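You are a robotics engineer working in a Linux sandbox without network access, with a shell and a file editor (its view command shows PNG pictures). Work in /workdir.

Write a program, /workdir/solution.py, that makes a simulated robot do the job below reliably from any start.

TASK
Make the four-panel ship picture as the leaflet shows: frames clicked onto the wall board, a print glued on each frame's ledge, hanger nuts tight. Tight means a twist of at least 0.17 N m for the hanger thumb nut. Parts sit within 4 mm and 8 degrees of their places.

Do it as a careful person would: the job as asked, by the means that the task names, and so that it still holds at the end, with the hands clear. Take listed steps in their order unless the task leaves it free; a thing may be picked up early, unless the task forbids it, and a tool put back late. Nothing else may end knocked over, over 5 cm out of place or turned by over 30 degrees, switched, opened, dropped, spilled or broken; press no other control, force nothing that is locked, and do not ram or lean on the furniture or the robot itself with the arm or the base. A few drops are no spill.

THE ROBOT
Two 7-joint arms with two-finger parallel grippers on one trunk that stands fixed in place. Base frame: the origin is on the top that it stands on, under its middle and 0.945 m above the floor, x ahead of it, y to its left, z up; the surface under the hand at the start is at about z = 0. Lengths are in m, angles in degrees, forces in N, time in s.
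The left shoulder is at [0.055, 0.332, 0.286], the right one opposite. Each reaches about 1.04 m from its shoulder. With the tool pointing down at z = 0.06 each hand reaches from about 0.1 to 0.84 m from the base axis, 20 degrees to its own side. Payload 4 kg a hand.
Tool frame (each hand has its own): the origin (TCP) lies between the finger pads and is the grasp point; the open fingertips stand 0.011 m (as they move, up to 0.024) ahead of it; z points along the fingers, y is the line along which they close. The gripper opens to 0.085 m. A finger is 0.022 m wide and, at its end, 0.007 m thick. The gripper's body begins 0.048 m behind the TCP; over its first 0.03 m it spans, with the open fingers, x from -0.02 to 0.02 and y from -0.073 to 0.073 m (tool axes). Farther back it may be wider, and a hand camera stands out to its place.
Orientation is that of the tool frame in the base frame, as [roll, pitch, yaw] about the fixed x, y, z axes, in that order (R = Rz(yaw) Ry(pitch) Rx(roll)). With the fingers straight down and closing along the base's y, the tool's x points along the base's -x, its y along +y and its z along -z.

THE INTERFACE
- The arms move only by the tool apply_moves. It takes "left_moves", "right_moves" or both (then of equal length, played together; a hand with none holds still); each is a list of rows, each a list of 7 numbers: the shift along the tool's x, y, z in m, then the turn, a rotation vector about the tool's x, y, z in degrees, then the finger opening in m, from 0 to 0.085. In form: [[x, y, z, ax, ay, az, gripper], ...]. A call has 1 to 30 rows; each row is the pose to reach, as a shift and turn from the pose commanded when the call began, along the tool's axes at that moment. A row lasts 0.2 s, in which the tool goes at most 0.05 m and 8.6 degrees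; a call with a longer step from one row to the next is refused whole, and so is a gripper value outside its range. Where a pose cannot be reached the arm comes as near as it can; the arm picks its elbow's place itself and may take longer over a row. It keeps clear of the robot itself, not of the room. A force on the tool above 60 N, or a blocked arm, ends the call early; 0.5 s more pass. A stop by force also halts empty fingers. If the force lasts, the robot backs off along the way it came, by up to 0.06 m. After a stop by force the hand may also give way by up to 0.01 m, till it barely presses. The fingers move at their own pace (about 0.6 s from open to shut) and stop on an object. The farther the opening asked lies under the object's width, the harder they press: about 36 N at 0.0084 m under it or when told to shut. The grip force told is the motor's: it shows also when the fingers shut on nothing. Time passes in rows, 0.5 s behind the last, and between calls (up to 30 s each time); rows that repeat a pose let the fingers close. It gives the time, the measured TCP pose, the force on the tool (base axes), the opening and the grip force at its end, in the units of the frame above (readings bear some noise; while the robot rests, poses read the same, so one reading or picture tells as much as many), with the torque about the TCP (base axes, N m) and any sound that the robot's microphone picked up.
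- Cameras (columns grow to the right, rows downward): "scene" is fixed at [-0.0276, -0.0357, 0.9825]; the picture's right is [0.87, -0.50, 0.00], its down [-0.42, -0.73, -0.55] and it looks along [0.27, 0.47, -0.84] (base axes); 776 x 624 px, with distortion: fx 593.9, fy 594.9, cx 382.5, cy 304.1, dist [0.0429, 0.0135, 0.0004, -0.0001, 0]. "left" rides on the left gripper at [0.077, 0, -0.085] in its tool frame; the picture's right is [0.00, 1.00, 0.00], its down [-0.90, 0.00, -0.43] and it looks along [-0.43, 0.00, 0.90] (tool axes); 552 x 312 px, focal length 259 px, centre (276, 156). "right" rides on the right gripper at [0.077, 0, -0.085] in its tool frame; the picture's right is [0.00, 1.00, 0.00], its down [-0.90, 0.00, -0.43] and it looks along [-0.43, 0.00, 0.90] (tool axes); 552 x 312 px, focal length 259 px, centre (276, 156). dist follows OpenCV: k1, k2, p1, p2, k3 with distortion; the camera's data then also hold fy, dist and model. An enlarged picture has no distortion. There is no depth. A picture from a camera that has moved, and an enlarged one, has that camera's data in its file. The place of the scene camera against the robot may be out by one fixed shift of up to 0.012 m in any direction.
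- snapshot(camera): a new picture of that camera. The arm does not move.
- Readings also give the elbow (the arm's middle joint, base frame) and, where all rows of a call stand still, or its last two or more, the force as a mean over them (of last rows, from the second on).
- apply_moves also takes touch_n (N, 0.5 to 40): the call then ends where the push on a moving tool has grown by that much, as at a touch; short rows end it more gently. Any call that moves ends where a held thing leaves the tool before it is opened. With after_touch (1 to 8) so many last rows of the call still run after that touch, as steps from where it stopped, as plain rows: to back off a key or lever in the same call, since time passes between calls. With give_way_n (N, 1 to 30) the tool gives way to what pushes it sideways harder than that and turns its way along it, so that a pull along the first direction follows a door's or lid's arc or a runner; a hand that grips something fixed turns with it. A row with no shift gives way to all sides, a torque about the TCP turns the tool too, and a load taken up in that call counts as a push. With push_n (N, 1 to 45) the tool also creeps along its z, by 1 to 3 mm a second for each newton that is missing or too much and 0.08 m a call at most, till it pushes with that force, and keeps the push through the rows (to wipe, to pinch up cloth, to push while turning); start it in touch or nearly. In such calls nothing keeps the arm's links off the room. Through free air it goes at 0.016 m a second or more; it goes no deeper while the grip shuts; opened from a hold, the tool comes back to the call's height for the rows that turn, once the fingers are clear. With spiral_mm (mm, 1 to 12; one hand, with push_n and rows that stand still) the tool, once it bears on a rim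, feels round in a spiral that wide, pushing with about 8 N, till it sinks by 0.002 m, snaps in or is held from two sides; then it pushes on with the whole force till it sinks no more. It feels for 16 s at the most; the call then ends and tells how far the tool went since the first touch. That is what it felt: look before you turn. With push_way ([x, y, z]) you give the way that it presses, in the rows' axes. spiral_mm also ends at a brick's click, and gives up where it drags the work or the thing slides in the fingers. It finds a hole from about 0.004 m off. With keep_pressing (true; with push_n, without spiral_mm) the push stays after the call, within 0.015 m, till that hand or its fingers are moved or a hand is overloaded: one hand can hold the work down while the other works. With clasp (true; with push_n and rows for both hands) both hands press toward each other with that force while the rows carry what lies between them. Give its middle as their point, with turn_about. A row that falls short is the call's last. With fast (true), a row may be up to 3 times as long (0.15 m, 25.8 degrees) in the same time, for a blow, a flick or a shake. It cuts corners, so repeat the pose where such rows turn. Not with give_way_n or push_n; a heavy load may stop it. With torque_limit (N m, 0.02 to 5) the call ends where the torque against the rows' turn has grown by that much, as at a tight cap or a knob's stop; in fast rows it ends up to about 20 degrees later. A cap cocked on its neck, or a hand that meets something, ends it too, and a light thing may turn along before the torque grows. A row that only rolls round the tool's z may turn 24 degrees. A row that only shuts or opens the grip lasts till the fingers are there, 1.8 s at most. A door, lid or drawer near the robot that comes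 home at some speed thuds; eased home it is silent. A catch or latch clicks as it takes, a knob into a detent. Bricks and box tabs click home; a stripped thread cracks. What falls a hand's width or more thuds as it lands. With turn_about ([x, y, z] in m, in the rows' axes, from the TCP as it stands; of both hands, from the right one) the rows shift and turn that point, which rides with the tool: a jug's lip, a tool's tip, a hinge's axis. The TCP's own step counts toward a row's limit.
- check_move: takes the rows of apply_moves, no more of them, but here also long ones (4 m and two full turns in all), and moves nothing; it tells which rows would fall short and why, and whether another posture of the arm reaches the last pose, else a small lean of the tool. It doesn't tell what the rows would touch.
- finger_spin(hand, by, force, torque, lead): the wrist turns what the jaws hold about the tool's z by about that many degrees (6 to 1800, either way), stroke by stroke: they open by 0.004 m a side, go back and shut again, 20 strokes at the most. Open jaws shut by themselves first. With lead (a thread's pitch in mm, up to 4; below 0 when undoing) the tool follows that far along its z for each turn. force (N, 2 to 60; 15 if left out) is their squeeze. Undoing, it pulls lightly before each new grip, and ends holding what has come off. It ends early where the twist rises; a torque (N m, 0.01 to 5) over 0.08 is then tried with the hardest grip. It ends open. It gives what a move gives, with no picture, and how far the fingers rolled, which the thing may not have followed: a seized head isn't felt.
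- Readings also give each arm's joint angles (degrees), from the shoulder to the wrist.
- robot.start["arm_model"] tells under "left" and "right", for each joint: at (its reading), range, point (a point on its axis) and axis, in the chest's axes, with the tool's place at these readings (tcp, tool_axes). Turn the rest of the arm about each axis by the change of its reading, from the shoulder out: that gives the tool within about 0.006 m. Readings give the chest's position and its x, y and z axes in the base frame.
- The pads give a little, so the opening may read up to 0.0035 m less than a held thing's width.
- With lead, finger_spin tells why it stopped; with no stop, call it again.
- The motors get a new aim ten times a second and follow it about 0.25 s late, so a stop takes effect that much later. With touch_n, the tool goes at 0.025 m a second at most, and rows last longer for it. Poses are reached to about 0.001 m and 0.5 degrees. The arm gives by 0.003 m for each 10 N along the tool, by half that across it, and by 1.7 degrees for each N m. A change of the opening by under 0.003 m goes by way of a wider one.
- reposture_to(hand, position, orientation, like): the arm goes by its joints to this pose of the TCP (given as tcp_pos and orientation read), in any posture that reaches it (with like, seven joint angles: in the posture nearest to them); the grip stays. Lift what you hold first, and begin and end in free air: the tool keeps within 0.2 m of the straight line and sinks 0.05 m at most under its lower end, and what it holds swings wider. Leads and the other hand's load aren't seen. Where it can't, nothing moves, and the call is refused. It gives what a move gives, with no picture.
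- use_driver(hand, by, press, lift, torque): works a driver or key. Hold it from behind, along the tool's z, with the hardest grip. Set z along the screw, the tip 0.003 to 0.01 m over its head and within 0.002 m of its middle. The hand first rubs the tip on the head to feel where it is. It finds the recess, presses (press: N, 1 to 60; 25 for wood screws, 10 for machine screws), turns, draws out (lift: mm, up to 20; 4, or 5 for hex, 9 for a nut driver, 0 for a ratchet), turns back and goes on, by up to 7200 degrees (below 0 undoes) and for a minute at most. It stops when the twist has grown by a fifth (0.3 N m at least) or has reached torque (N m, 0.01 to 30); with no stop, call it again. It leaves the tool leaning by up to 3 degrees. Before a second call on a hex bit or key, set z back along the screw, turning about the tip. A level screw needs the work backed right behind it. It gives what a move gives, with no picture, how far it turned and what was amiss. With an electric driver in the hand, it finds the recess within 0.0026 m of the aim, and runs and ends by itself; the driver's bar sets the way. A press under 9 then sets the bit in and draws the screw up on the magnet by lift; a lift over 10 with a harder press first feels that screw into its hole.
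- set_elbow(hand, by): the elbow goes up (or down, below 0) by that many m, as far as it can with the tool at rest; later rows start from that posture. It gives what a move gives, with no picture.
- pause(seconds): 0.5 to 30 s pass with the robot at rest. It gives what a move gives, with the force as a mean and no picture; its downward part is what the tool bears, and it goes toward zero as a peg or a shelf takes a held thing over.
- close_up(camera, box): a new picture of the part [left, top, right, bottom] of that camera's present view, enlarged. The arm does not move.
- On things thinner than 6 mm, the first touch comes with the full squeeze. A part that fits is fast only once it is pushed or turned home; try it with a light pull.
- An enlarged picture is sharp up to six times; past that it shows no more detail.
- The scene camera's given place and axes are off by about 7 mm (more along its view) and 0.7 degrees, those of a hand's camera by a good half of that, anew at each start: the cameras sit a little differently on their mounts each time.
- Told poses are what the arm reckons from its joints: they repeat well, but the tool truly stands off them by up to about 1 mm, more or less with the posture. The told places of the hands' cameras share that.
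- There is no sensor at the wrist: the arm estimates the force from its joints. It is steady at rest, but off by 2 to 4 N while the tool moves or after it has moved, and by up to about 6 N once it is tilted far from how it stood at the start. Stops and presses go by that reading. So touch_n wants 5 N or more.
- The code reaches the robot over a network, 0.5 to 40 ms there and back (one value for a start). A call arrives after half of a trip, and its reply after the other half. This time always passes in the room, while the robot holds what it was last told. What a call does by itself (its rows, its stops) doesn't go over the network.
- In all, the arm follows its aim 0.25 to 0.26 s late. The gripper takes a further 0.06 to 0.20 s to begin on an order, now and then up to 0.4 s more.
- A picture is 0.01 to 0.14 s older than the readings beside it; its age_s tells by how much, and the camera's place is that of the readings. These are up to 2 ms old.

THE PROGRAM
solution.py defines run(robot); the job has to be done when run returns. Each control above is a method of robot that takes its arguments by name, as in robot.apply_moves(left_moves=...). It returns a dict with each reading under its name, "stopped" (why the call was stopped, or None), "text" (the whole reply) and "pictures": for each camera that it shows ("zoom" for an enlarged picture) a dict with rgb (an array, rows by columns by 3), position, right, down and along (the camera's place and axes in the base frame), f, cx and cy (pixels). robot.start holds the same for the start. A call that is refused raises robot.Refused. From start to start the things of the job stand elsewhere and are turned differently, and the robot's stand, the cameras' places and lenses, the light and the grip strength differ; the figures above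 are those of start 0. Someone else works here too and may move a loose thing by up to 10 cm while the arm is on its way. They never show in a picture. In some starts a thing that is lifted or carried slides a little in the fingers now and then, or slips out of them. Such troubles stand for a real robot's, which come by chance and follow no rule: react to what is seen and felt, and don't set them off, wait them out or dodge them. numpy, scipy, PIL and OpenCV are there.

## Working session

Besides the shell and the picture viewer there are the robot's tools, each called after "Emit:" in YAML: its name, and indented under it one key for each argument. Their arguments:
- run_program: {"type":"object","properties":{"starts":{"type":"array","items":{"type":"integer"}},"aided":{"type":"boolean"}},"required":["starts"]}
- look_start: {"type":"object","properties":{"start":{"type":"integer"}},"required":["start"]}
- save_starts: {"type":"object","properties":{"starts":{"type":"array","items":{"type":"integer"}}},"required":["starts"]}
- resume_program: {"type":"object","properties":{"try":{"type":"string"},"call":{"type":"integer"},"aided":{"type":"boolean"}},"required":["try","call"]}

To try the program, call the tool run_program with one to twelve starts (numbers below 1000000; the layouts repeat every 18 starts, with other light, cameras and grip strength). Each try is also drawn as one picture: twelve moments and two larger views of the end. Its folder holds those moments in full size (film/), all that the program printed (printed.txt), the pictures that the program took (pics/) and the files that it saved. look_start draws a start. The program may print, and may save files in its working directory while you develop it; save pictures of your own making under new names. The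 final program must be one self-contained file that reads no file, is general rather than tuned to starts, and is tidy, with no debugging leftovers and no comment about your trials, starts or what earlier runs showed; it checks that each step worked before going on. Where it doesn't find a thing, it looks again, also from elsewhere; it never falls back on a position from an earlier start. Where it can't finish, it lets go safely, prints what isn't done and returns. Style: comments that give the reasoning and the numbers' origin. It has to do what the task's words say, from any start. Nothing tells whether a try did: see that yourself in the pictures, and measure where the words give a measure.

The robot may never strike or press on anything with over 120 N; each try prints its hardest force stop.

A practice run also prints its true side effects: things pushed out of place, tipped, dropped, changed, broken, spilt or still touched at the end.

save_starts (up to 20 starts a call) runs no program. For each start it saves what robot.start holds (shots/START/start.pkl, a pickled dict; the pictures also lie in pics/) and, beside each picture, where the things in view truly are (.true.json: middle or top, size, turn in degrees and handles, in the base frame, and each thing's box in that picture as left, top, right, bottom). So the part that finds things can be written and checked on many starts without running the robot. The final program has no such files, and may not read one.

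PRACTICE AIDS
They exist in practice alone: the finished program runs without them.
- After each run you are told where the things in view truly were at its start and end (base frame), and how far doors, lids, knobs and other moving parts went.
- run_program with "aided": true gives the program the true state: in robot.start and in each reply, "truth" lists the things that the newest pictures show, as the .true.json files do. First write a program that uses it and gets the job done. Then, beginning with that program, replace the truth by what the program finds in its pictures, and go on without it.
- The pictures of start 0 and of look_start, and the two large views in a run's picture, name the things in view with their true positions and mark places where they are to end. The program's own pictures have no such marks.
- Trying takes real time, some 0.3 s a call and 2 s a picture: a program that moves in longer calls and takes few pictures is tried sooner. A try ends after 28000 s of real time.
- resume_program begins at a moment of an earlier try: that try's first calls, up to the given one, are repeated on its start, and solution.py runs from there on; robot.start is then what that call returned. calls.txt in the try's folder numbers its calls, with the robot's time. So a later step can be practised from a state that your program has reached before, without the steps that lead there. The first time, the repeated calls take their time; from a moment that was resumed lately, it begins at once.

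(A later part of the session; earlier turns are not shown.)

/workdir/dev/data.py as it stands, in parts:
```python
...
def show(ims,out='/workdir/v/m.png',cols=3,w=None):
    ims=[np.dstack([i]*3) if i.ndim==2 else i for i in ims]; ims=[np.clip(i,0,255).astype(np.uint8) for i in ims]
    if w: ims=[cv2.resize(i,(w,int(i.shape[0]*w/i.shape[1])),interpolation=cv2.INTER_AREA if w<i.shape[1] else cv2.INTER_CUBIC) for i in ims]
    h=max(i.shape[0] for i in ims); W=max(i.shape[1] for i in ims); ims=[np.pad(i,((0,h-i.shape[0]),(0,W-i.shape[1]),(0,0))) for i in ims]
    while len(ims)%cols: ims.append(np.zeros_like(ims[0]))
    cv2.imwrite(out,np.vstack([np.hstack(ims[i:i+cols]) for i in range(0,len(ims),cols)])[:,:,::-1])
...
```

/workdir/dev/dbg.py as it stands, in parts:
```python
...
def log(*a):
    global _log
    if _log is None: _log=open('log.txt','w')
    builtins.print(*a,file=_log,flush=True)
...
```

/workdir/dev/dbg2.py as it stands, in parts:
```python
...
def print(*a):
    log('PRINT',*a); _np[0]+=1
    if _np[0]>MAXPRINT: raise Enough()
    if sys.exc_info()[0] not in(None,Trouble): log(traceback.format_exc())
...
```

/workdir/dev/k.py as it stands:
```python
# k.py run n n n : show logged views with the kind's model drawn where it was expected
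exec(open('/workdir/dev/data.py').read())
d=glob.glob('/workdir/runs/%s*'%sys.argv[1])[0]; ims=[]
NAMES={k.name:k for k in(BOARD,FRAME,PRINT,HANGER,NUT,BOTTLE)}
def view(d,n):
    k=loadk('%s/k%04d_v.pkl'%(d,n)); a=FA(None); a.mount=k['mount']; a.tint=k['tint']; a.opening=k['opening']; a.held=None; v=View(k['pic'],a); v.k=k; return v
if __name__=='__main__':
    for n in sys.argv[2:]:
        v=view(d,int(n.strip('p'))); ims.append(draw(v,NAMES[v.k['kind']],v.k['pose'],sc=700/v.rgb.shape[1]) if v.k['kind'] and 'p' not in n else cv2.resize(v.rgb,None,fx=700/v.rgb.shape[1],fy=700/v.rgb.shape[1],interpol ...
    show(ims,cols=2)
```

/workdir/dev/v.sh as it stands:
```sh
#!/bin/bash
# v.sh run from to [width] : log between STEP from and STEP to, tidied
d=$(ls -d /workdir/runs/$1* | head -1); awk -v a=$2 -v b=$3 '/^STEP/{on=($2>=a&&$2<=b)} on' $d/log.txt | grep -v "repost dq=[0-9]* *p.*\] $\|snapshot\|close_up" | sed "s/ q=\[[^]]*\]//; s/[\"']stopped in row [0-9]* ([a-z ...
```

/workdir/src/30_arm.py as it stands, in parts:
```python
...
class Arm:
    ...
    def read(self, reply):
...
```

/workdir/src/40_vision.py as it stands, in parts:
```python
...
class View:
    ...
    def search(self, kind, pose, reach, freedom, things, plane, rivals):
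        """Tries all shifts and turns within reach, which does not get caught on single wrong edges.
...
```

```bash
cd /workdir; dev/v.sh 040_start175 9 10 165 | grep -v "reach_for\|repost\|push_way" | sed -n '1,60p'; grep "on board" runs/040_start175/log.txt | cut -c1-300
```

```text
STEP 9 lay the bow print call 359 t 758
    ~<genexpr> board n=618 share=0.83/0.52 d=[2.4,1.3,0.0] r=[0,0,-0.1] | vs truth [-0.1,-2.0,-8.0] yaw 0.0 tilt 0/0
    ~<genexpr> board n=616 share=0.84/0.50 d=[1.1,1.1,0.0] r=[0,0,-0.2] | vs truth [-0.2,-0.7,-8.0] yaw -0.1 tilt 0/0
  #362 l t=762 1r[0,0,0,0,0,0,70.0]  p=[293.9,541.0,265.0] f=[-0.9,0.7,-1.0] w=69.8 gf=0.1 tz=-0.06 
    ~board_by_mark frame n=385 share=0.79/0.56 d=[-1.2,0,0.0] r=[0,0,-0.1] | vs truth [-0.1,-0.3,0.0] yaw -0.1 tilt 0/0
    ~pick bow print at [0.315,0.148,0.02] left cost 14 tilt 12 final True
  #365 l t=768 1r[0,0,0,0,0,0,70.0]  p=[303.2,538.9,105.6] f=[0.5,-0.2,1.3] w=69.8 gf=0.1 tz=0.03 
  #368 l t=773 1r[0.1,-0.4,0,0,0,0,70.0]  p=[332.9,144.3,111.1] f=[-0.3,1.9,0.6] w=69.8 gf=0.0 tz=0.15 
  #370 l t=774 2r[0.9,1.6,49.8,0,0,0,70.0]  p=[323.2,145.2,62.1] f=[0,0.9,1.0] w=69.8 gf=0.1 tz=0.11 
  #372 l t=776 8r[-0.1,-0.2,30.0,0,0,0,70.0] T6 p=[316.5,147.2,32.2] f=[0.8,0,0.5] w=69.8 gf=0.1 tz=0.25 
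  #373 l t=778 1r[0,0,0,0,0,0,54.0]  p=[316.8,146.8,32.1] f=[1.4,-0.1,1.5] w=58.0 gf=16.7 tz=0.07 
  #374 l t=779 2r[-12.5,0,-58.7,0,0,0,54.0]  p=[316.7,147.1,92.4] f=[1.6,0.3,-0.5] w=58.0 gf=17.0 tz=-0.19 
    ~see_load print n=101 share=0.90/0.65 d=[0.1,0.5,0.0] r=[-0.1,0.1,0.1] | vs truth [0.9,-0.1,-0.2] yaw 0.1 tilt 1/1
    ~see_load print n=101 share=0.90/0.65 d=[0.1,0.5,0.0] r=[-0.1,0.1,0.1] | vs truth [0.9,-0.1,-0.2] yaw 0.1 tilt 1/1
    ~see_load print n=101 share=0.90/0.65 d=[0.1,0.5,0.0] r=[-0.1,0.1,0.1] | vs truth [0.9,-0.1,-0.2] yaw 0.1 tilt 1/1
  #379 l t=788 11r[7.8,-1.7,39.4,0.2,-0.2,0.3,54.0] T6 p=[302.4,540.3,65.6] f=[0.7,2.1,0.2] w=58.0 gf=16.2 tz=0.28 
    ~true_up ([-0.1,0.1,0.5],[0,-0.1,0.2]) -> ([-0.1,0.1,0.5],[0.0,-0.1,0.2])
  #380 l t=791 10r[3.0,0,13.7,0,0,0,54.0] T6 p=[302.8,540.7,57.8] f=[0.6,2.4,0.5] w=58.0 gf=16.4 tz=0.21 [TOUCH
  #381 l t=792 1r[0,0,0,0,0,0,63.0]  p=[302.8,540.7,57.8] f=[0.2,2.5,-0.1] w=62.6 gf=0.0 tz=0.26 
  #382 l t=793 3r[0,0,-80.0,0,0,0,63.0]  p=[319.1,539.8,136.2] f=[1.4,1.0,-0.9] w=62.6 gf=0.1 tz=-0.02 
    ~inspect bow print from [302,539,34] True | vs truth [0.2,-0.5,-0.3] yaw -0.3 tilt 2/2
STEP 10 press the bow print call 384 t 0
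  #386 l t=805 2r[-9.8,0.2,47.0,0,0,0,36.0]  p=[265.4,538.3,73.1] f=[-0.7,0.7,0.9] w=36.0 gf=0.2 tz=0.2 
  #387 l t=808 13r[-3.7,0,17.6,0,0,0,36.0] T6 p=[264.8,539.4,63.5] f=[-0.2,1.4,1.1] w=36.0 gf=0.5 tz=0.12 [TOUCH
    ~feel high 2.4
  #388 l t=809 3r[12.4,0,-58.7,0,0,0,36.0]  p=[264.9,538.9,123.3] f=[0.9,1.8,-0.3] w=36.0 gf=0.0 tz=0.15 
    ~<genexpr> board n=750 share=0.87/0.60 d=[-1.9,-0.5,0.0] r=[0,0,-0.0] | vs truth [-0.6,-0.1,-8.0] yaw 0.0 tilt 0/0
    ~<genexpr> board n=750 share=0.86/0.60 d=[-1.7,-0.5,0.0] r=[0,0,-0.0] | vs truth [-0.6,-0.3,-8.0] yaw 0.0 tilt 0/0
    ~ease_in print n=95 share=0.99/0.92 d=[0.1,-0.1,-0.7] r=[-1.9,-2.4,-0.1] | vs truth [0.2,-0.6,-0.1] yaw -0.3 tilt 2/2
    ~ease_in frame n=248 share=0.95/0.73 d=[0.5,0.1,0.0] r=[0,0,-0.2] | vs truth [-0.5,-0.3,0.0] yaw -0.2 tilt 0/0
  #394 l t=817 2r[0.2,0.2,48.0,0,0,0,36.0]  p=[301.4,540.7,71.3] f=[0.6,1.1,0.8] w=36.0 gf=0.1 tz=0.28 
  #395 l t=819 12r[0,0,18.0,0,0,0,36.0] T6 p=[301.6,541.1,61.5] f=[-0.4,-0.1,2.6] w=36.0 gf=0.1 tz=0.08 [TOUCH
    ~feel high 2.3
  #402 l t=829 3r[0.3,0,-60.0,0,0,0,36.0]  p=[298.6,540.3,119.4] f=[-0.3,-0.3,0.9] w=36.0 gf=0.0 tz=0.01 
PRINT press the bow print: the bow print lay 2.4 mm high
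  #403 l t=830 4r[0,0,0,0,0,0,36.0]  p=[298.5,540.2,119.1] f=[-0.3,0,0.9] w=36.0 gf=0.0 tz=-0.01 
  #404 r t=832 4r[0,0,0,0,0,0,70.0]  p=[155.9,-589.2,368.6] f=[0.7,-1.1,-0.1] w=70.6 gf=0.1 tz=-0.09 
  #406 l t=834 2r[0.2,0.2,48.0,0,0,0,36.0]  p=[263.4,540.2,71.0] f=[-0.7,0.6,0.7] w=36.0 gf=0.1 tz=0.02 
  #407 l t=836 12r[0,0,18.0,0,0,0,36.0] T6 p=[263.7,540.4,61.9] f=[0.1,0.3,3.4] w=36.0 gf=0.2 tz=0.07 [TOUCH
    ~feel high 2.7
  #408 l t=837 3r[0.1,0.1,-60.0,0,0,0,36.0]  p=[263.3,540.6,121.7] f=[-0.9,-0.2,-1.3] w=36.0 gf=0.0 tz=-0.05 
    ~<genexpr> board n=765 share=0.88/0.57 d=[0.5,0.2,0.0] r=[0,0,0.0] | vs truth [-0.4,-0.8,-8.0] yaw 0.0 tilt 0/0
    ~<genexpr> board n=786 share=0.87/0.57 d=[0.5,0.2,0.0] r=[0,0,0.0] | vs truth [-0.4,-0.8,-8.0] yaw 0.1 tilt 0/0
    ~ease_in print n=98 share=1.00/0.93 d=[0.1,0,-0.2] r=[-0.6,-2.0,-0.1] | vs truth [0.5,-0.7,0.0] yaw -0.3 tilt 2/2
    ~ease_in frame n=263 share=0.94/0.69 d=[0,0.1,0.0] r=[0,0,-0.2] | vs truth [-0.3,-0.3,0.0] yaw -0.2 tilt 0/0
  #414 l t=845 2r[0.2,0.2,48.0,0,0,0,36.0]  p=[301.6,540.1,71.7] f=[0.8,-0.7,2.3] w=36.0 gf=0.0 tz=-0.01 
  #415 l t=847 12r[0,0,18.0,0,0,0,36.0] T6 p=[301.9,540.4,61.6] f=[-1.1,1.5,1.8] w=36.0 gf=0.3 tz=0.19 [TOUCH
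    ~feel high 2.4
  #422 l t=858 3r[0.5,0.2,-60.0,0,0,0,36.0]  p=[300.2,539.8,119.8] f=[0.8,1.6,0.4] w=36.0 gf=0.1 tz=0.09 
PRINT press the bow print: the bow print lay 2.7 mm high
  #423 l t=859 4r[0,0,0,0,0,0,36.0]  p=[300.2,539.8,119.8] f=[0.6,1.8,0.4] w=36.0 gf=0.0 tz=0.07 
  #424 r t=860 4r[0,0,0,0,0,0,70.0]  p=[155.8,-589.2,368.6] f=[1.8,-0.8,0.5] w=70.6 gf=0.0 tz=-0.04 
  #426 l t=862 2r[0.2,0.2,48.0,0,0,0,36.0]  p=[263.9,540.3,71.4] f=[-0.7,1.1,1.1] w=36.0 gf=0.1 tz=0.04 
  #427 l t=864 13r[0,0,18.0,0,0,0,36.0] T6 p=[264.0,539.9,61.9] f=[1.0,1.2,3.3] w=36.0 gf=0.0 tz=0.02 [TOUCH
    ~feel high 2.7
  #428 l t=866 2r[-0.1,-0.1,-60.0,0,0,0,36.0]  p=[263.4,540.3,122.3] f=[0.3,0.5,0.5] w=36.0 gf=0.1 tz=-0.08 
    ~<genexpr> board n=714 share=0.84/0.54 d=[-0.8,-0.2,0.0] r=[0,0,0.0] | vs truth [-0.6,0,-8.0] yaw 0.1 tilt 0/0
    ~<genexpr> board n=702 share=0.85/0.55 d=[-0.7,-0.3,0.0] r=[0,0,0.0] | vs truth [-0.6,-0.1,-8.0] yaw 0.1 tilt 0/0
    ~ease_in print n=98 share=0.98/0.91 d=[0.1,0.1,-0.1] r=[-2.2,-1.8,-0.1] | vs truth [0.6,-0.4,0.3] yaw -0.3 tilt 2/2
    ~ease_in frame n=263 share=0.94/0.69 d=[0.4,0.3,0.0] r=[0,0,-0.3] | vs truth [-0.4,-0.1,0.0] yaw -0.2 tilt 0/0
    ~on board: [('rock', -133, -18, 34, 0, 0), ('bow', -45, -18, 35, 0, 2), ('box', -133, -18, 25, 0, 0), ('box', 45, -18, 25, 0, 0), ('box', -44, -18, 25, 0, 0), ('box', 134, -18, 25, 1, 0)]
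```

```bash
cd /workdir; dev/v.sh 040_start182 7 8 165 | grep -v "reach_for\|repost\|push_way" | sed -n '1,48p'; grep "on board" runs/040_start182/log.txt | cut -c1-300
```

```text
STEP 7 lay the rock print call 258 t 0
    ~<genexpr> board n=646 share=0.86/0.52 d=[1.6,3.0,0.0] r=[0,0,-0.3] | vs truth [2.4,-1.0,-8.0] yaw -0.2 tilt 0/0
    ~<genexpr> board n=641 share=0.86/0.52 d=[1.7,3.1,0.0] r=[0,0,-0.2] | vs truth [2.5,-1.1,-8.0] yaw -0.2 tilt 0/0
    ~seek bow print [0.254,0.189,0.02]
    ~inspect bow print from [254,189,20] True | vs truth [1.9,-1.9,-0.5] yaw -0.1 tilt 0/0
    ~seek wave print [0.257,0.098,0.02]
    ~inspect wave print from [257,98,20] True | vs truth [1.2,-1.6,-0.5] yaw 0.0 tilt 0/0
    ~seek stern print [0.422,0.098,0.02]
    ~inspect stern print from [422,98,20] True | vs truth [0.5,-1.9,-0.5] yaw 0.0 tilt 0/0
    ~seek rock print [0.417,0.189,0.02]
    ~inspect rock print from [417,189,20] True | vs truth [9.1,-1.7,-0.5] yaw 0.1 tilt 0/0
  #275 l t=593 1r[0,0,0,0,0,0,70.0]  p=[156.4,588.8,368.0] f=[-0.5,-0.3,0.1] w=69.9 gf=0.0 tz=-0.03 
    ~board_by_mark frame n=385 share=0.90/0.70 d=[-1.8,-4.1,0.0] r=[0,0,0.1] | vs truth [-0.2,0.3,0.0] yaw -0.0 tilt 0/0
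    ~pick rock print at [0.427,0.188,0.02] left cost 19 tilt 12 final True
  #278 l t=597 1r[0,0,0,0,0,0,70.0]  p=[307.2,636.2,105.0] f=[0.7,1.8,0.7] w=69.9 gf=0.0 tz=0.08 
  #281 l t=602 1r[0,-0.4,0,0,0,0,70.0]  p=[444.8,187.5,110.4] f=[-0.1,0.7,1.8] w=69.9 gf=0.0 tz=0.16 
  #283 l t=603 2r[-2.6,-2.0,50.5,-0.1,0,-0.3,70.0]  p=[431.6,189.5,61.5] f=[-0.3,0.8,0.6] w=69.9 gf=0.1 tz=0.05 
  #285 l t=606 8r[0,0,30.0,0,0,0.1,70.0] T6 p=[425.0,189.7,31.4] f=[-0.1,-0.7,1.7] w=69.9 gf=0.0 tz=-0.01 
  #286 l t=607 1r[0,0,0,0,0,0,54.0]  p=[425.0,189.7,32.4] f=[-0.2,-0.7,1.8] w=58.0 gf=13.0 tz=0.07 
  #287 l t=608 2r[-12.5,0,-58.7,0,0,0,54.0]  p=[425.1,189.7,92.6] f=[0.7,0.6,0.8] w=58.0 gf=12.8 tz=0.03 
    ~see_load print n=101 share=0.74/0.53 d=[-0.2,-0.8,-0.2] r=[-0.3,-0.4,-0.0] | vs truth [5.6,0.7,0.3] yaw -0.0 tilt 1/0
    ~see_load print n=101 share=0.74/0.53 d=[-0.2,-0.8,-0.2] r=[-0.3,-0.4,-0.0] | vs truth [5.6,0.7,0.3] yaw -0.0 tilt 1/0
    ~see_load print n=101 share=0.74/0.53 d=[-0.2,-0.8,-0.2] r=[-0.3,-0.4,-0.0] | vs truth [5.6,0.7,0.3] yaw -0.0 tilt 1/0
  #292 l t=617 11r[3.8,-2.0,40.3,0,-0.1,0,54.0] T6 p=[302.5,639.0,64.7] f=[0.3,-0.2,-1.3] w=58.0 gf=12.5 tz=0.02 
    ~true_up ([-0.2,0.4,-0.3],[-0.1,-0.2,-0.0]) -> ([-0.2,0.4,-0.3],[-0.1,-0.2,-0.0])
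  #293 l t=619 10r[2.9,0,13.7,0,0,0,54.0] T6 p=[302.5,638.5,57.5] f=[0.4,-0.6,0.1] w=58.0 gf=12.4 tz=-0.09 [TOUCH
  #294 l t=620 1r[0,0,0,0,0,0,63.0]  p=[302.5,638.5,57.4] f=[0.2,-0.3,-0.4] w=63.3 gf=0.0 tz=-0.08 
  #295 l t=622 3r[0,0,-80.0,0,0,0,63.0]  p=[319.7,638.1,135.7] f=[0.5,-0.8,2.2] w=63.3 gf=0.1 tz=-0.05 
    ~inspect rock print from [306,637,34] True | vs truth [6.4,1.5,-9.0] yaw 0.3 tilt 11/2
PRINT lay the rock print: the rock print does not sit in its place
  #298 l t=629 4r[0,0,0,0,0,0,63.0]  p=[281.3,681.6,131.5] f=[0.6,-0.8,1.2] w=63.3 gf=0.1 tz=-0.06 
  #299 r t=630 4r[0,0,0,0,0,0,70.0]  p=[155.0,-588.8,369.2] f=[0.5,0,-1.5] w=70.5 gf=0.0 tz=0.07 
    ~<genexpr> board n=608 share=0.82/0.58 d=[-0.7,-1.8,0.0] r=[0,0,0.2] | vs truth [0.7,-0.4,-8.0] yaw 0.0 tilt 0/0
    ~<genexpr> board n=590 share=0.82/0.62 d=[-0.8,-4.0,0.0] r=[0,0,0.2] | vs truth [-1.5,-0.3,-8.0] yaw -0.0 tilt 0/0
    ~seek rock print [0.301,0.64,0.027]
    ~inspect rock print from [301,640,27] True | vs truth [8.7,1.1,2.5] yaw 0.1 tilt 0/2
STEP 8 press the rock print call 303 t 0
  #305 l t=642 2r[-0.2,-0.3,48.0,0,0,0,36.0]  p=[264.1,637.8,71.5] f=[-0.1,-0.4,-0.5] w=36.5 gf=0.0 tz=-0.07 
  #306 l t=645 13r[0,0,18.0,0,0,0,36.0] T6 p=[263.8,637.7,63.6] f=[-0.8,0,1.4] w=36.5 gf=0.4 tz=0.09 [TOUCH
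    ~feel high 4.2
  #307 l t=646 3r[0.1,-0.2,-60.0,0,0,0,36.0]  p=[263.7,637.6,123.2] f=[0.9,0.9,-0.2] w=36.5 gf=0.0 tz=-0.03 
    ~<genexpr> board n=766 share=0.91/0.67 d=[-0.9,0.9,0.0] r=[0,0,0.1] | vs truth [-0.6,0.6,-8.0] yaw 0.1 tilt 0/0
    ~<genexpr> board n=822 share=0.93/0.68 d=[-0.7,0.9,0.0] r=[0,0,0.1] | vs truth [-0.6,0.4,-8.0] yaw 0.1 tilt 0/0
    ~ease_in print n=94 share=0.75/0.47 d=[0.7,-0.4,-0.6] r=[-0.4,0.7,-0.7] | vs truth [6.9,0,-6.1] yaw -1.5 tilt 10/2
    ~ease_in frame n=281 share=0.74/0.52 d=[-0.5,-0.5,0.0] r=[0,0,-0.2] | vs truth [-0.4,0.3,0.0] yaw -0.1 tilt 0/0
  #313 l t=654 2r[-0.5,0,48.0,0,0,0,36.0]  p=[303.0,638.4,71.2] f=[-0.4,0,0.3] w=36.5 gf=0.2 tz=-0.09 
  #314 l t=657 13r[0,0,18.0,0,0,0,36.0] T6 p=[302.9,638.5,61.9] f=[-0.2,0.7,2.3] w=36.5 gf=0.1 tz=0.03 [TOUCH
    ~feel high 2.6
    ~on board: [('rock', -133, -26, 36, 0, 2), ('box', -134, -19, 25, 0, 0), ('box', 44, -18, 25, 0, 0), ('box', -45, -19, 25, 0, 0), ('box', 133, -17, 25, 0, 0)]
```

```bash
cd /workdir; cat dev/kk.py; grep -n "close_up\|snapshot" runs/040_start175/log.txt | awk -F'#' '{print $2}' | awk '$1>376 && $1<415' | tr '\n' ';'; echo; grep -B3 "inspect rock print from \[417" runs/040_start182/log.txt | cut -c1-150;  dev/v.sh 040_start175 10 10 200 | grep "push_way" | sed 's/{.*}//' | head -12
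```

```text
# kk.py name run:n run:n ... : views (gamma) with true pose drawn; suffix p = plain
import sys; A=sys.argv[1:]; sys.argv=['','035']
exec(open('/workdir/dev/k.py').read().split("if __name__")[0])
for a in A[1:]:
    r,n=a.split(':'); v=view(glob.glob('/workdir/runs/%s*'%r)[0],int(n.strip('pg'))); v.rgb=255*(v.rgb/255)**.6; sc=760/v.rgb.shape[1]
    if 'p' in n: ims.append(cv2.resize(v.rgb,None,fx=sc,fy=sc,interpolation=cv2.INTER_CUBIC)); continue
    c=[u for u in v.k['truth'] if A[0] in u['name']]; p=v.k['pose'] if v.k['pose'] is not None else v.tool
    u=min(c,key=lambda u:norm(u['centre']-p[:3,3])); kind=KIND[u['name']]; P=p if 'g' in n else tpose(u)
    if kind is BOARD: P[2,3]=.007
    ims.append(draw(v,kind,P,sc=sc))
show(ims,cols=2)
378 close_up left;384 close_up left;390 close_up left;392 close_up left;410 close_up left;412 close_up left;
    ~seek rock print [0.417, 0.189, 0.02]
  #270 r t=584 repost dq=1  p=[440.5, 145.3, 119.0] f=[-1.0, 0.0, -1.0] w=70.5 gf=0.1 tz=-0.06 q=[44, 48, 1, 72, -19, 59, 86] 
  #271 close_up right
    ~inspect rock print from [417, 189, 20] True | vs truth [9.1, -1.7, -0.5] yaw 0.1 tilt 0/0
  #396 l t=821 5r[0.6,-4.7,0,0,0,-0.2,36.0]  p=[301.4,538.0,61.3] f=[0,3.2,5.7] w=36.4 gf=1.8 tz=0.05 
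  #397 l t=823 7r[0.4,6.4,0,0.2,0.5,-0.2,36.0]  p=[301.1,541.5,60.8] f=[0.4,0,4.4] w=36.4 gf=0.1 tz=-0.19 
  #398 l t=824 2r[0.1,-1.1,0,-0.2,0,-0.3,36.0]  p=[301.2,541.2,60.7] f=[0.1,0.5,5.0] w=36.4 gf=0.2 tz=-0.23 
  #399 l t=825 4r[-3.8,-0.8,0,0.1,0,0.1,36.0]  p=[302.4,540.3,61.0] f=[-4.3,0.3,6.4] w=36.4 gf=0.8 tz=0.16 
  #400 l t=827 6r[5.4,0.2,0.1,0,-0.3,0.3,36.0]  p=[301.0,540.9,61.2] f=[2.8,1.0,5.2] w=36.4 gf=0.3 tz=-0.12 
  #401 l t=828 1r[0,-0.5,0,-0.1,0.2,-0.5,36.0]  p=[300.8,540.7,61.2] f=[2.6,1.7,5.3] w=36.4 gf=0.0 tz=-0.02 
  #416 l t=849 5r[0.7,-4.7,0,0,0,-0.1,36.0]  p=[301.6,536.7,61.5] f=[0,3.2,2.8] w=36.4 gf=0.7 tz=0.19 
  #417 l t=851 8r[0.5,7.0,0,0.2,0.1,-0.2,36.0]  p=[301.1,541.8,60.6] f=[0.6,-0.4,5.2] w=36.4 gf=0.0 tz=0.04 
  #418 l t=852 3r[0,-2.1,0,0.2,0.1,0.2,36.0]  p=[300.9,540.8,61.2] f=[0.9,-0.5,5.7] w=36.4 gf=0.6 tz=-0.15 
  #419 l t=854 5r[-4.2,-1.1,0,-0.3,0.1,0.1,36.0]  p=[303.0,538.5,61.5] f=[-3.2,1.4,7.5] w=36.0 gf=0.7 tz=0.02 
  #420 l t=856 6r[5.8,1.3,0.1,0,-0.4,0.2,36.0]  p=[299.8,540.8,61.4] f=[1.0,0.9,6.4] w=36.0 gf=0.3 tz=-0.04 
  #421 l t=856 2r[-1.4,-1.1,0,0,0.4,-0.3,36.0]  p=[300.2,539.8,61.4] f=[-1.2,0.9,4.8] w=36.4 gf=1.0 tz=0.03 
```

```bash
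cd /workdir; OMP_NUM_THREADS=1 python3 dev/kk.py "rock print" 040_start175:392p 040_start175:384p 040_start182:271 040_start182:271p
```

```text
(no output)
```

View /workdir/v/m.png

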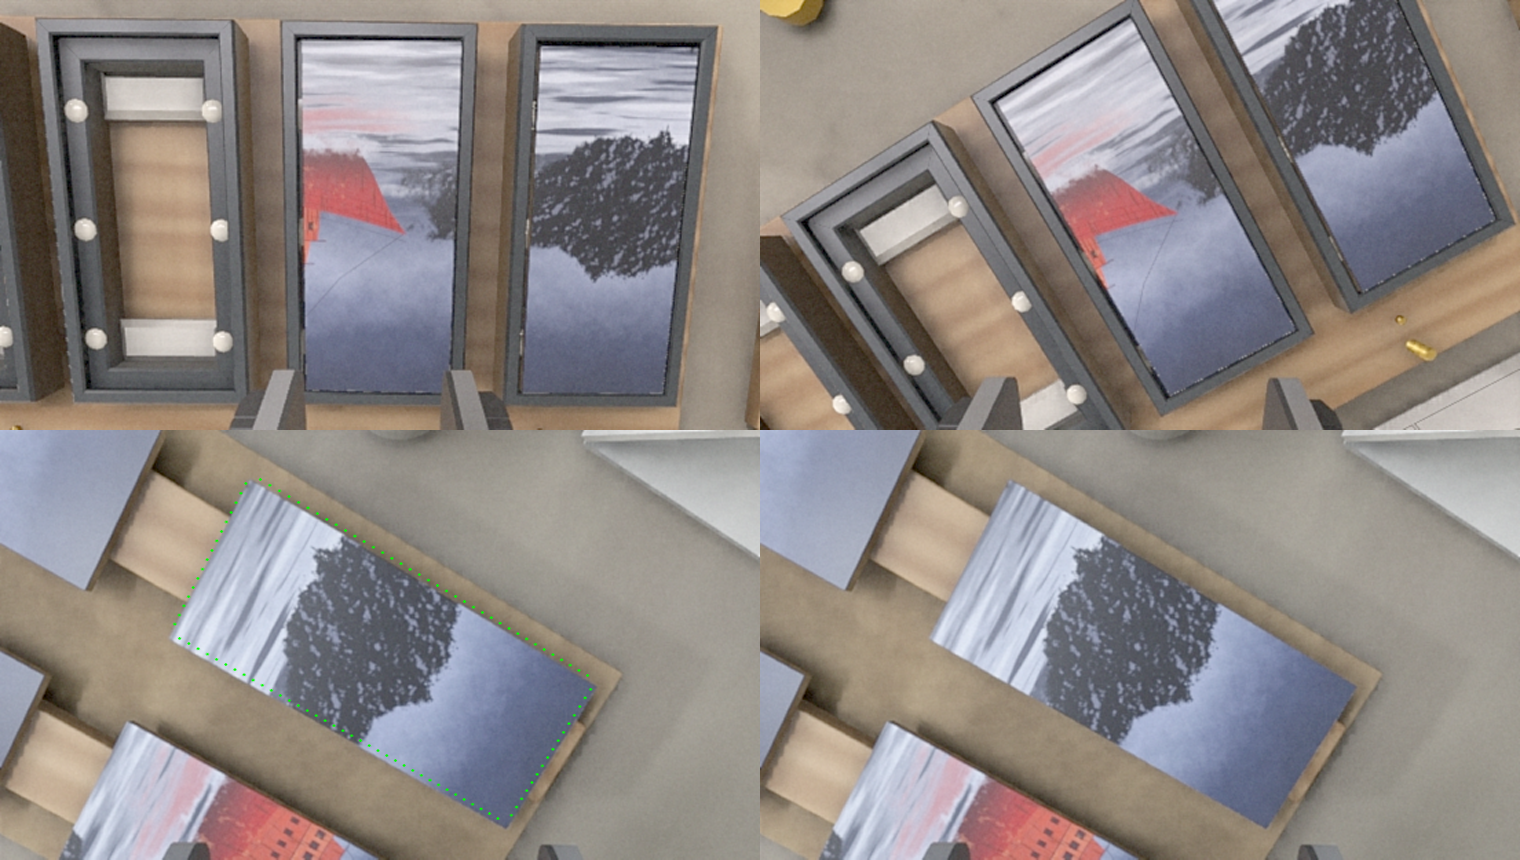

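```bash
cd /workdir; grep -n "close_up\|snapshot" runs/040_start175/log.txt | awk -F'#' '{print $2}' | awk '$1>340 && $1<380' | tr '\n' ';'; OMP_NUM_THREADS=1 python3 - <<'E'
import sys; sys.argv=['','035']
exec(open('/workdir/dev/k.py').read().split("if __name__")[0])
d='/workdir/runs/040_start175'; ims=[]
fs=sorted(glob.glob(d+'/k0*_v.pkl')); ns=[int(f[-10:-6]) for f in fs]; print([n for n in ns if 340<n<400])
for n in [n for n in ns if 362<n<370][:1]+[392]:
    v=view(d,n); v.rgb=255*(v.rgb/255)**.6; ims.append(cv2.resize(v.rgb,None,fx=2.4,fy=2.4,interpolation=cv2.INTER_CUBIC))
show(ims,cols=1)
E
dev/v.sh 040_start175 5 5 150 | grep "T5" | sed -n 7,12p
```

```text
343 close_up left;349 close_up left;361 close_up left;364 close_up left;369 close_up left;371 close_up left;378 close_up left;[343, 349, 361, 364, 369, 371, 378, 384, 390, 392]
  #234 l t=543 20r[0,0,29.0,0,0,0,32.5] T5 p=[349.2,514.2,148.2] f=[-0.1,-0.4,1.3] w=37.4 gf=24.2 tz=0.26 [TOUCH
  #237 l t=548 15r[0,0,21.0,0,0,0,32.5] T5 p=[349.1,564.8,148.3] f=[-0.7,0.1,2.0] w=37.4 gf=23.7 tz=0.13 [TOUCH
  #240 l t=553 14r[0,0,21.0,0,0,0,32.5] T5 p=[303.2,566.6,148.3] f=[0.4,-0.2,0.3] w=37.4 gf=24.3 tz=0.14 [TOUCH
  #243 l t=557 15r[0,0,21.0,0,0,0,32.5] T5 p=[304.1,513.5,148.2] f=[0.3,0.5,-0.6] w=37.4 gf=23.8 tz=0.08 [TOUCH
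  #246 l t=562 15r[0,0,21.0,0,0,0,32.5] T5 p=[258.3,565.9,148.4] f=[1.1,0.9,0.9] w=37.4 gf=24.1 tz=0.2 [TOUCH
  #249 l t=566 15r[0,0,21.0,0,0,0,32.5] T5 p=[258.9,512.8,148.2] f=[0.8,-0.2,1.0] w=37.4 gf=24.6 tz=0.16 [TOUCH
```

View /workdir/v/m.png

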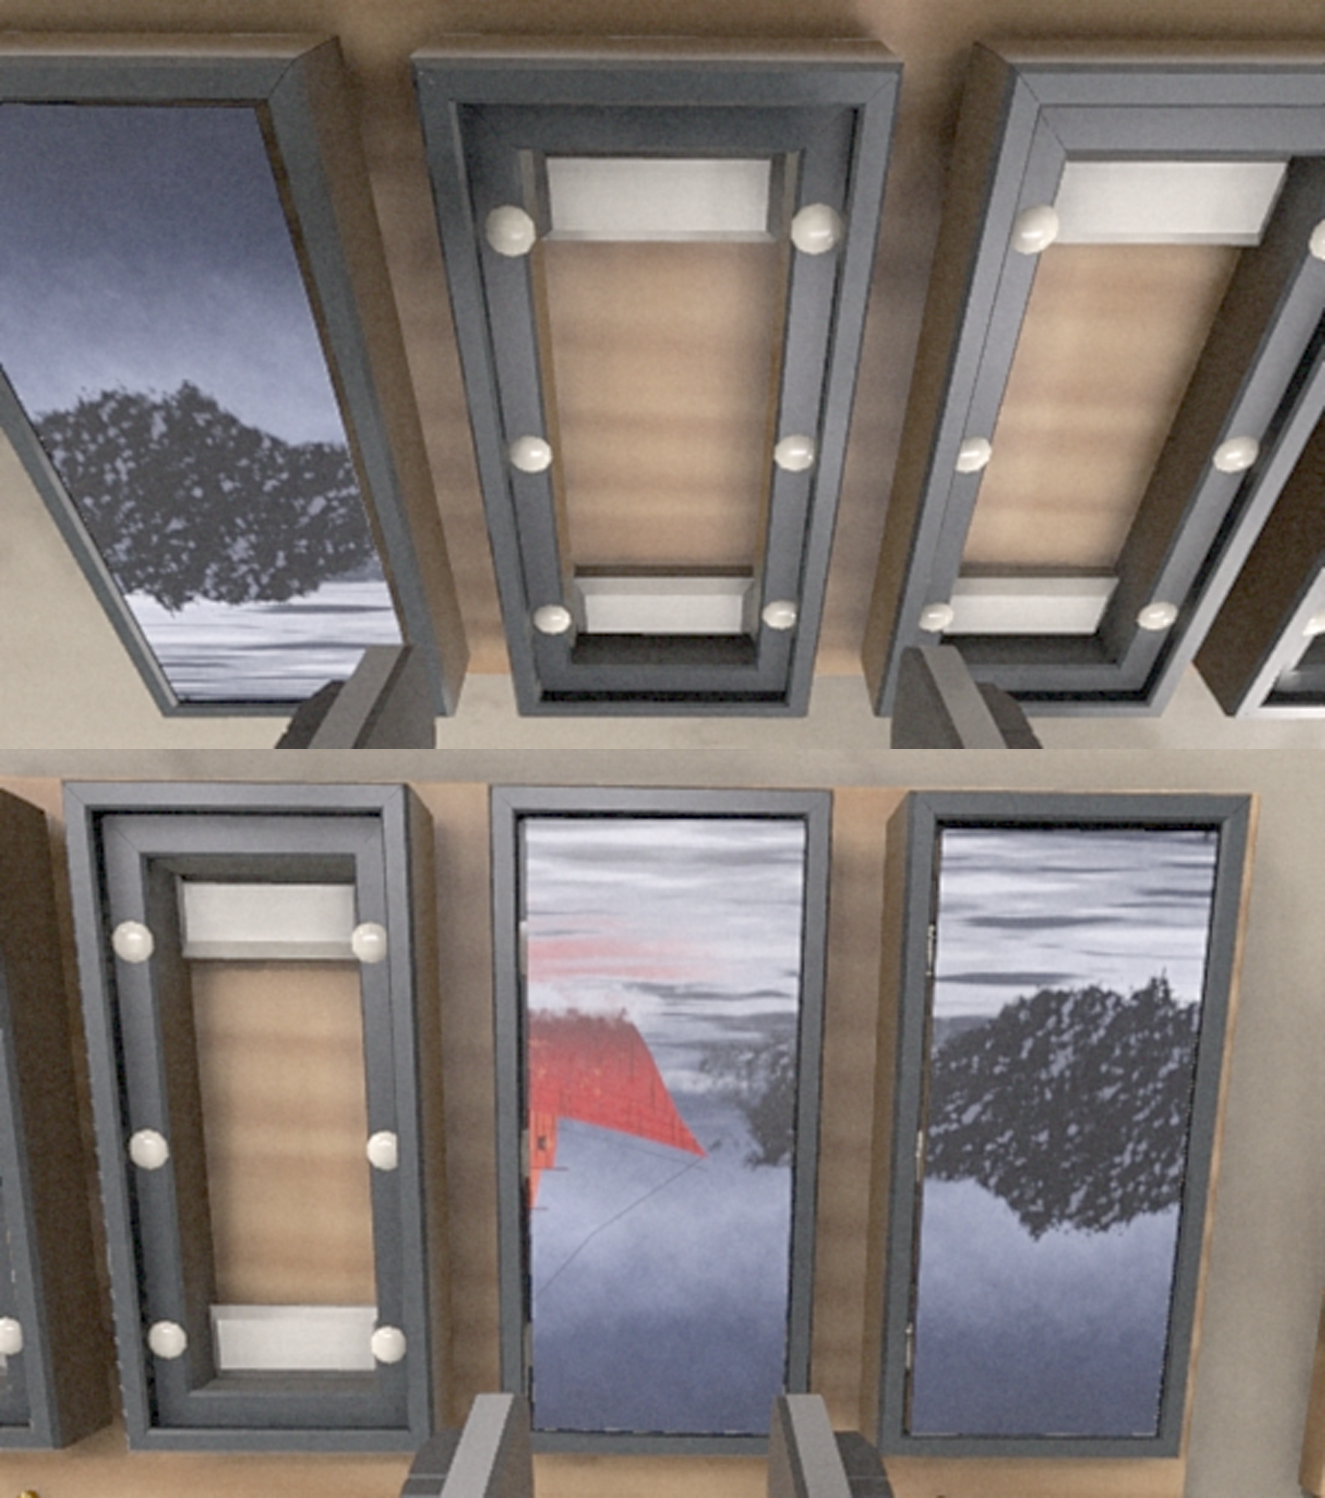

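```bash
cd /workdir; python3 - <<'E'
import re,glob,numpy as np
for name in('print','hanger','nut','frame'):
  R=[]
  for f in sorted(glob.glob('runs/03[789]*/log.txt')+glob.glob('runs/04*/log.txt')):
    for l in open(f,errors='ignore'):
        m=re.search(r'~inspect [a-z ]*%s from \[(.*?)\] True.*truth \[(.*?)\] yaw ([-\d.]+) tilt (\d+)/(\d+)'%name,l)
        if m: R.append((f[5:-8],eval(m[1]),eval(m[2]),float(m[3]),m[4],m[5]))
  print(name,len(R))
  for r in R:
    if np.hypot(*r[2][:2])>4 and 'start122' not in r[0] and '040_start182' not in r[0]: print('  ',r)
E
dev/v.sh 040_start176 15 15 175 | grep -v "repost\|push_way\|genexpr" | sed -n '1,62p'
```

```text
print 218
   ('040_start0', (484, 130, 20), (4.0, 0.1, -0.5), -0.1, '0', '0')
hanger 102
nut 78
frame 6
STEP 15 put on hanger 1 call 405 t 775
    ~seek hanger [0.318,0.448,0.002]
    ~inspect hanger from [318,448,2] True | vs truth [-1.4,1.1,0.0] yaw 0.9 tilt 0/0
    ~seek hanger [0.151,0.411,0.002]
    ~inspect hanger from [151,411,2] True | vs truth [-2.0,1.1,0.0] yaw 0.3 tilt 0/0
  #420 l t=811 1r[0,0,0,0,0,0,36.0]  p=[155.7,589.8,368.3] f=[-0.8,1.4,1.7] w=35.9 gf=0.0 tz=0.02 
    ~board_by_mark stud n=95 share=0.79/0.36 d=[2.6,0.7,0.0] r=[0,0,-0.0]
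    ~pick hanger at [0.317,0.442,0.012] left cost 32 tilt 12 final True
  #423 l t=816 1r[0,0,0,0,0,0,36.0]  p=[421.3,318.9,100.5] f=[-0.4,2.4,0.9] w=35.9 gf=0.1 tz=0.17 
  #427 l t=834 1r[0.2,0.2,0,0,0,0,36.0]  p=[334.9,442.7,115.1] f=[-0.2,0.8,0.7] w=35.9 gf=0.1 tz=0.0 
    ~reach_for hanger n=203 share=0.82/0.45 d=[1.7,2.2,0.3] r=[1.6,0.3,-0.3] | vs truth [0.8,-0.6,0.3] yaw 0.6 tilt 2/0
  #429 l t=836 2r[-2.2,-1.8,49.5,-0.1,0,0.3,36.0]  p=[326.5,440.8,65.6] f=[-0.8,0.1,2.1] w=35.9 gf=0.1 tz=0.14 
    ~reach_for hanger n=205 share=0.81/0.45 d=[-0.1,0,0.8] r=[0.7,0.4,-0.1] | vs truth [0.9,-0.5,0.8] yaw 0.6 tilt 1/0
  #431 l t=838 8r[0,0.1,30.0,0,0,0.1,36.0] T6 p=[320.5,440.5,36.7] f=[-0.5,1.3,2.3] w=35.9 gf=0.1 tz=-0.05 
  #432 l t=839 1r[0,0,0,0,0,0,0.0]  p=[320.5,440.5,36.6] f=[-0.4,1.4,2.1] w=22.0 gf=28.8 tz=-0.05 
  #433 l t=840 3r[12.5,0,-58.7,0,0,0,0.0]  p=[320.4,441.0,96.9] f=[-1.1,1.0,0.5] w=22.0 gf=28.5 tz=-0.18 
    ~see_load hanger n=143 share=0.82/0.53 d=[-0.2,-0.3,-0.4] r=[3.4,-1.0,0.3] | vs truth [0.3,-0.7,0.8] yaw -0.1 tilt 4/3
    ~see_load hanger n=143 share=0.89/0.58 d=[-0.2,-0.8,1.2] r=[1.4,-1.3,0.1] | vs truth [-0.3,-0.7,2.4] yaw -0.3 tilt 2/3
    ~see_load hanger n=143 share=0.90/0.59 d=[0,0,-0.1] r=[0.2,0,-0.0] | vs truth [-0.2,-0.6,2.3] yaw -0.3 tilt 2/3
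  #437 l t=860 10r[-10.3,-2.5,36.6,0.1,-0.1,0.2,0.0] T6 p=[423.2,316.4,62.1] f=[-0.8,1.1,0.8] w=22.0 gf=28.8 tz=0.11 
    ~true_up ([0,0,-0.4],[-0.1,-0.1,-0.0]) -> ([0.0,0,-0.4],[-0.1,-0.1,-0.0])
  #438 l t=861 19r[-5.8,0,27.4,0,0,0,0.0] T6 p=[423.2,316.7,57.4] f=[-0.5,0.9,1.0] w=22.0 gf=29.3 tz=0.17 [TOUCH
  #441 l t=869 2r[10.0,-2.0,-46.1,1.4,0.5,0.4,0.0]  p=[423.1,316.5,100.3] f=[0,2.2,0.1] w=4.0 gf=25.4 tz=0.02 
    ~see_load hanger n=59 share=0.49/0.24 d=[0.6,6.0,-18.5] r=[15.6,-9.9,-3.4] | vs truth [7.8,-1.8,-16.7] yaw -91.1 tilt 19/89
    ~see_load hanger n=59 share=0.49/0.24 d=[0.6,6.0,-18.5] r=[15.6,-9.9,-3.4] | vs truth [7.8,-1.8,-16.7] yaw -91.1 tilt 19/89
PRINT put on hanger 1: the hanger does not show in the fingers
  #443 l t=870 4r[0,0,0,0,0,0,0.0]  p=[423.2,316.6,100.2] f=[-0.7,1.5,1.2] w=4.0 gf=25.2 tz=0.03 
  #444 l t=871 1r[0,0,0,0,0,0,14.0]  p=[423.2,316.6,100.2] f=[-0.1,1.4,1.6] w=14.1 gf=0.1 tz=0.01 
  #445 r t=872 4r[0,0,0,0,0,0,36.0]  p=[156.7,-589.8,368.1] f=[0.3,-1.0,0.7] w=36.5 gf=0.1 tz=-0.19 
    ~seek hanger [0.42,0.316,0.002]
    ~inspect hanger from [420,316,2] False | vs truth [0,-17.9,-14.0] yaw -169.3 tilt 0/180
    ~inspect hanger from [418,333,2] True | vs truth [0.5,-1.5,0.0] yaw -179.9 tilt 0/180
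  #457 l t=907 1r[0,0,0,0,0,0,36.0]  p=[420.4,384.4,114.5] f=[-2.0,1.7,1.0] w=35.9 gf=0.0 tz=0.09 
    ~board_by_mark stud n=93 share=0.88/0.45 d=[-0.5,-0.6,0.0] r=[0,0,-0.0]
    ~pick hanger at [0.42,0.332,0.016] left cost 18 tilt 0 final True
  #460 l t=911 1r[0,0,0,0,0,0,36.0]  p=[410.3,315.5,98.3] f=[-1.5,1.2,1.1] w=35.9 gf=0.2 tz=-0.15 
  #464 l t=929 1r[0.2,0.2,0,0,0,0,36.0]  p=[409.9,334.8,118.5] f=[-0.7,2.5,0.7] w=35.9 gf=0.1 tz=-0.04 
    ~reach_for hanger n=205 share=0.84/0.58 d=[0,-0.8,2.1] r=[-1.0,-0.4,-0.2] | vs truth [-0.3,-1.3,2.1] yaw 179.9 tilt 1/180
  #466 l t=930 2r[0,0.1,50.0,0,0,0.2,36.0]  p=[410.5,335.4,68.1] f=[-1.3,0.4,1.1] w=35.9 gf=0.0 tz=0.02 
    ~reach_for hanger n=205 share=0.84/0.60 d=[-0.3,-0.9,2.3] r=[-1.0,-0.1,0.0] | vs truth [-0.4,-1.0,2.3] yaw 179.9 tilt 1/180
  #468 l t=932 8r[0,0.1,30.0,0,0,0,36.0] T6 p=[410.4,335.0,53.0] f=[-2.3,1.4,2.8] w=35.9 gf=0.0 tz=0.06 [TOUCH
PRINT put on hanger 1: the fingers met something by the hanger
  #469 l t=933 4r[0,0,0,0,0,0,36.0]  p=[410.3,334.9,53.0] f=[-1.9,0.9,2.5] w=35.9 gf=0.0 tz=0.08 
  #470 l t=934 3r[0,0,-80.0,0,0,0,36.0]  p=[410.0,334.9,133.1] f=[-0.3,0.8,-0.2] w=35.9 gf=0.0 tz=-0.09 
  #471 r t=936 4r[0,0,0,0,0,0,36.0]  p=[156.7,-589.8,368.0] f=[0.1,-0.9,1.1] w=36.5 gf=0.0 tz=-0.17 
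    ~seek hanger [0.421,0.333,0.016]
    ~inspect hanger from [421,333,16] True | vs truth [0.4,-1.9,0.0] yaw -179.9 tilt 0/180
  #477 l t=952 1r[0,0,0,0,0,0,36.0]  p=[421.9,329.2,126.4] f=[1.1,1.0,1.4] w=35.9 gf=0.0 tz=0.18 
    ~board_by_mark stud n=93 share=0.85/0.43 d=[-0.2,0.2,0.0] r=[0,0,0.0]
    ~pick hanger at [0.42,0.332,0.016] left cost 18 tilt 0 final True
  #480 l t=959 1r[0,0,0,0,0,0,36.0]  p=[409.3,315.8,98.7] f=[0.0,1.3,1.7] w=35.9 gf=0.1 tz=-0.04 
  #483 l t=977 1r[0.2,0.2,0,0,0,0,36.0]  p=[410.6,334.4,118.6] f=[-0.2,1.6,2.0] w=35.9 gf=0.0 tz=-0.07 
    ~reach_for hanger n=205 share=0.81/0.55 d=[-0.2,-0.8,1.8] r=[-0.8,-0.3,-0.2] | vs truth [-0.3,-1.5,1.8] yaw 179.9 tilt 1/180
  #485 l t=978 2r[0.2,0.3,50.0,0,0,0.2,36.0]  p=[409.8,334.8,68.7] f=[0.1,1.9,1.9] w=35.9 gf=0.0 tz=0.07 
    ~reach_for hanger n=205 share=0.85/0.63 d=[-0.4,-0.9,2.2] r=[-1.0,-0.4,0.0] | vs truth [-0.5,-1.0,2.2] yaw 179.9 tilt 1/180
  #487 l t=980 8r[0,0.2,30.0,0,0,0,36.0] T6 p=[410.2,334.5,53.0] f=[-1.3,1.3,3.1] w=35.9 gf=0.1 tz=-0.01 [TOUCH
PRINT put on hanger 1: the fingers met something by the hanger
  #488 l t=982 4r[0,0,0,0,0,0,36.0]  p=[410.1,334.5,53.0] f=[-1.4,1.1,2.8] w=35.9 gf=0.2 tz=0.01 
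  #489 l t=983 3r[0,0,-80.0,0,0,0,36.0]  p=[409.7,334.8,133.7] f=[-0.3,2.1,0.5] w=35.9 gf=0.1 tz=-0.13 
  #490 r t=984 4r[0,0,0,0,0,0,36.0]  p=[156.7,-589.8,368.0] f=[0.1,-1.2,0.2] w=36.5 gf=0.0 tz=0.14 
    ~seek hanger [0.42,0.333,0.016]
    ~inspect hanger from [420,333,16] True | vs truth [0.2,-1.3,0.0] yaw -179.9 tilt 0/180
```

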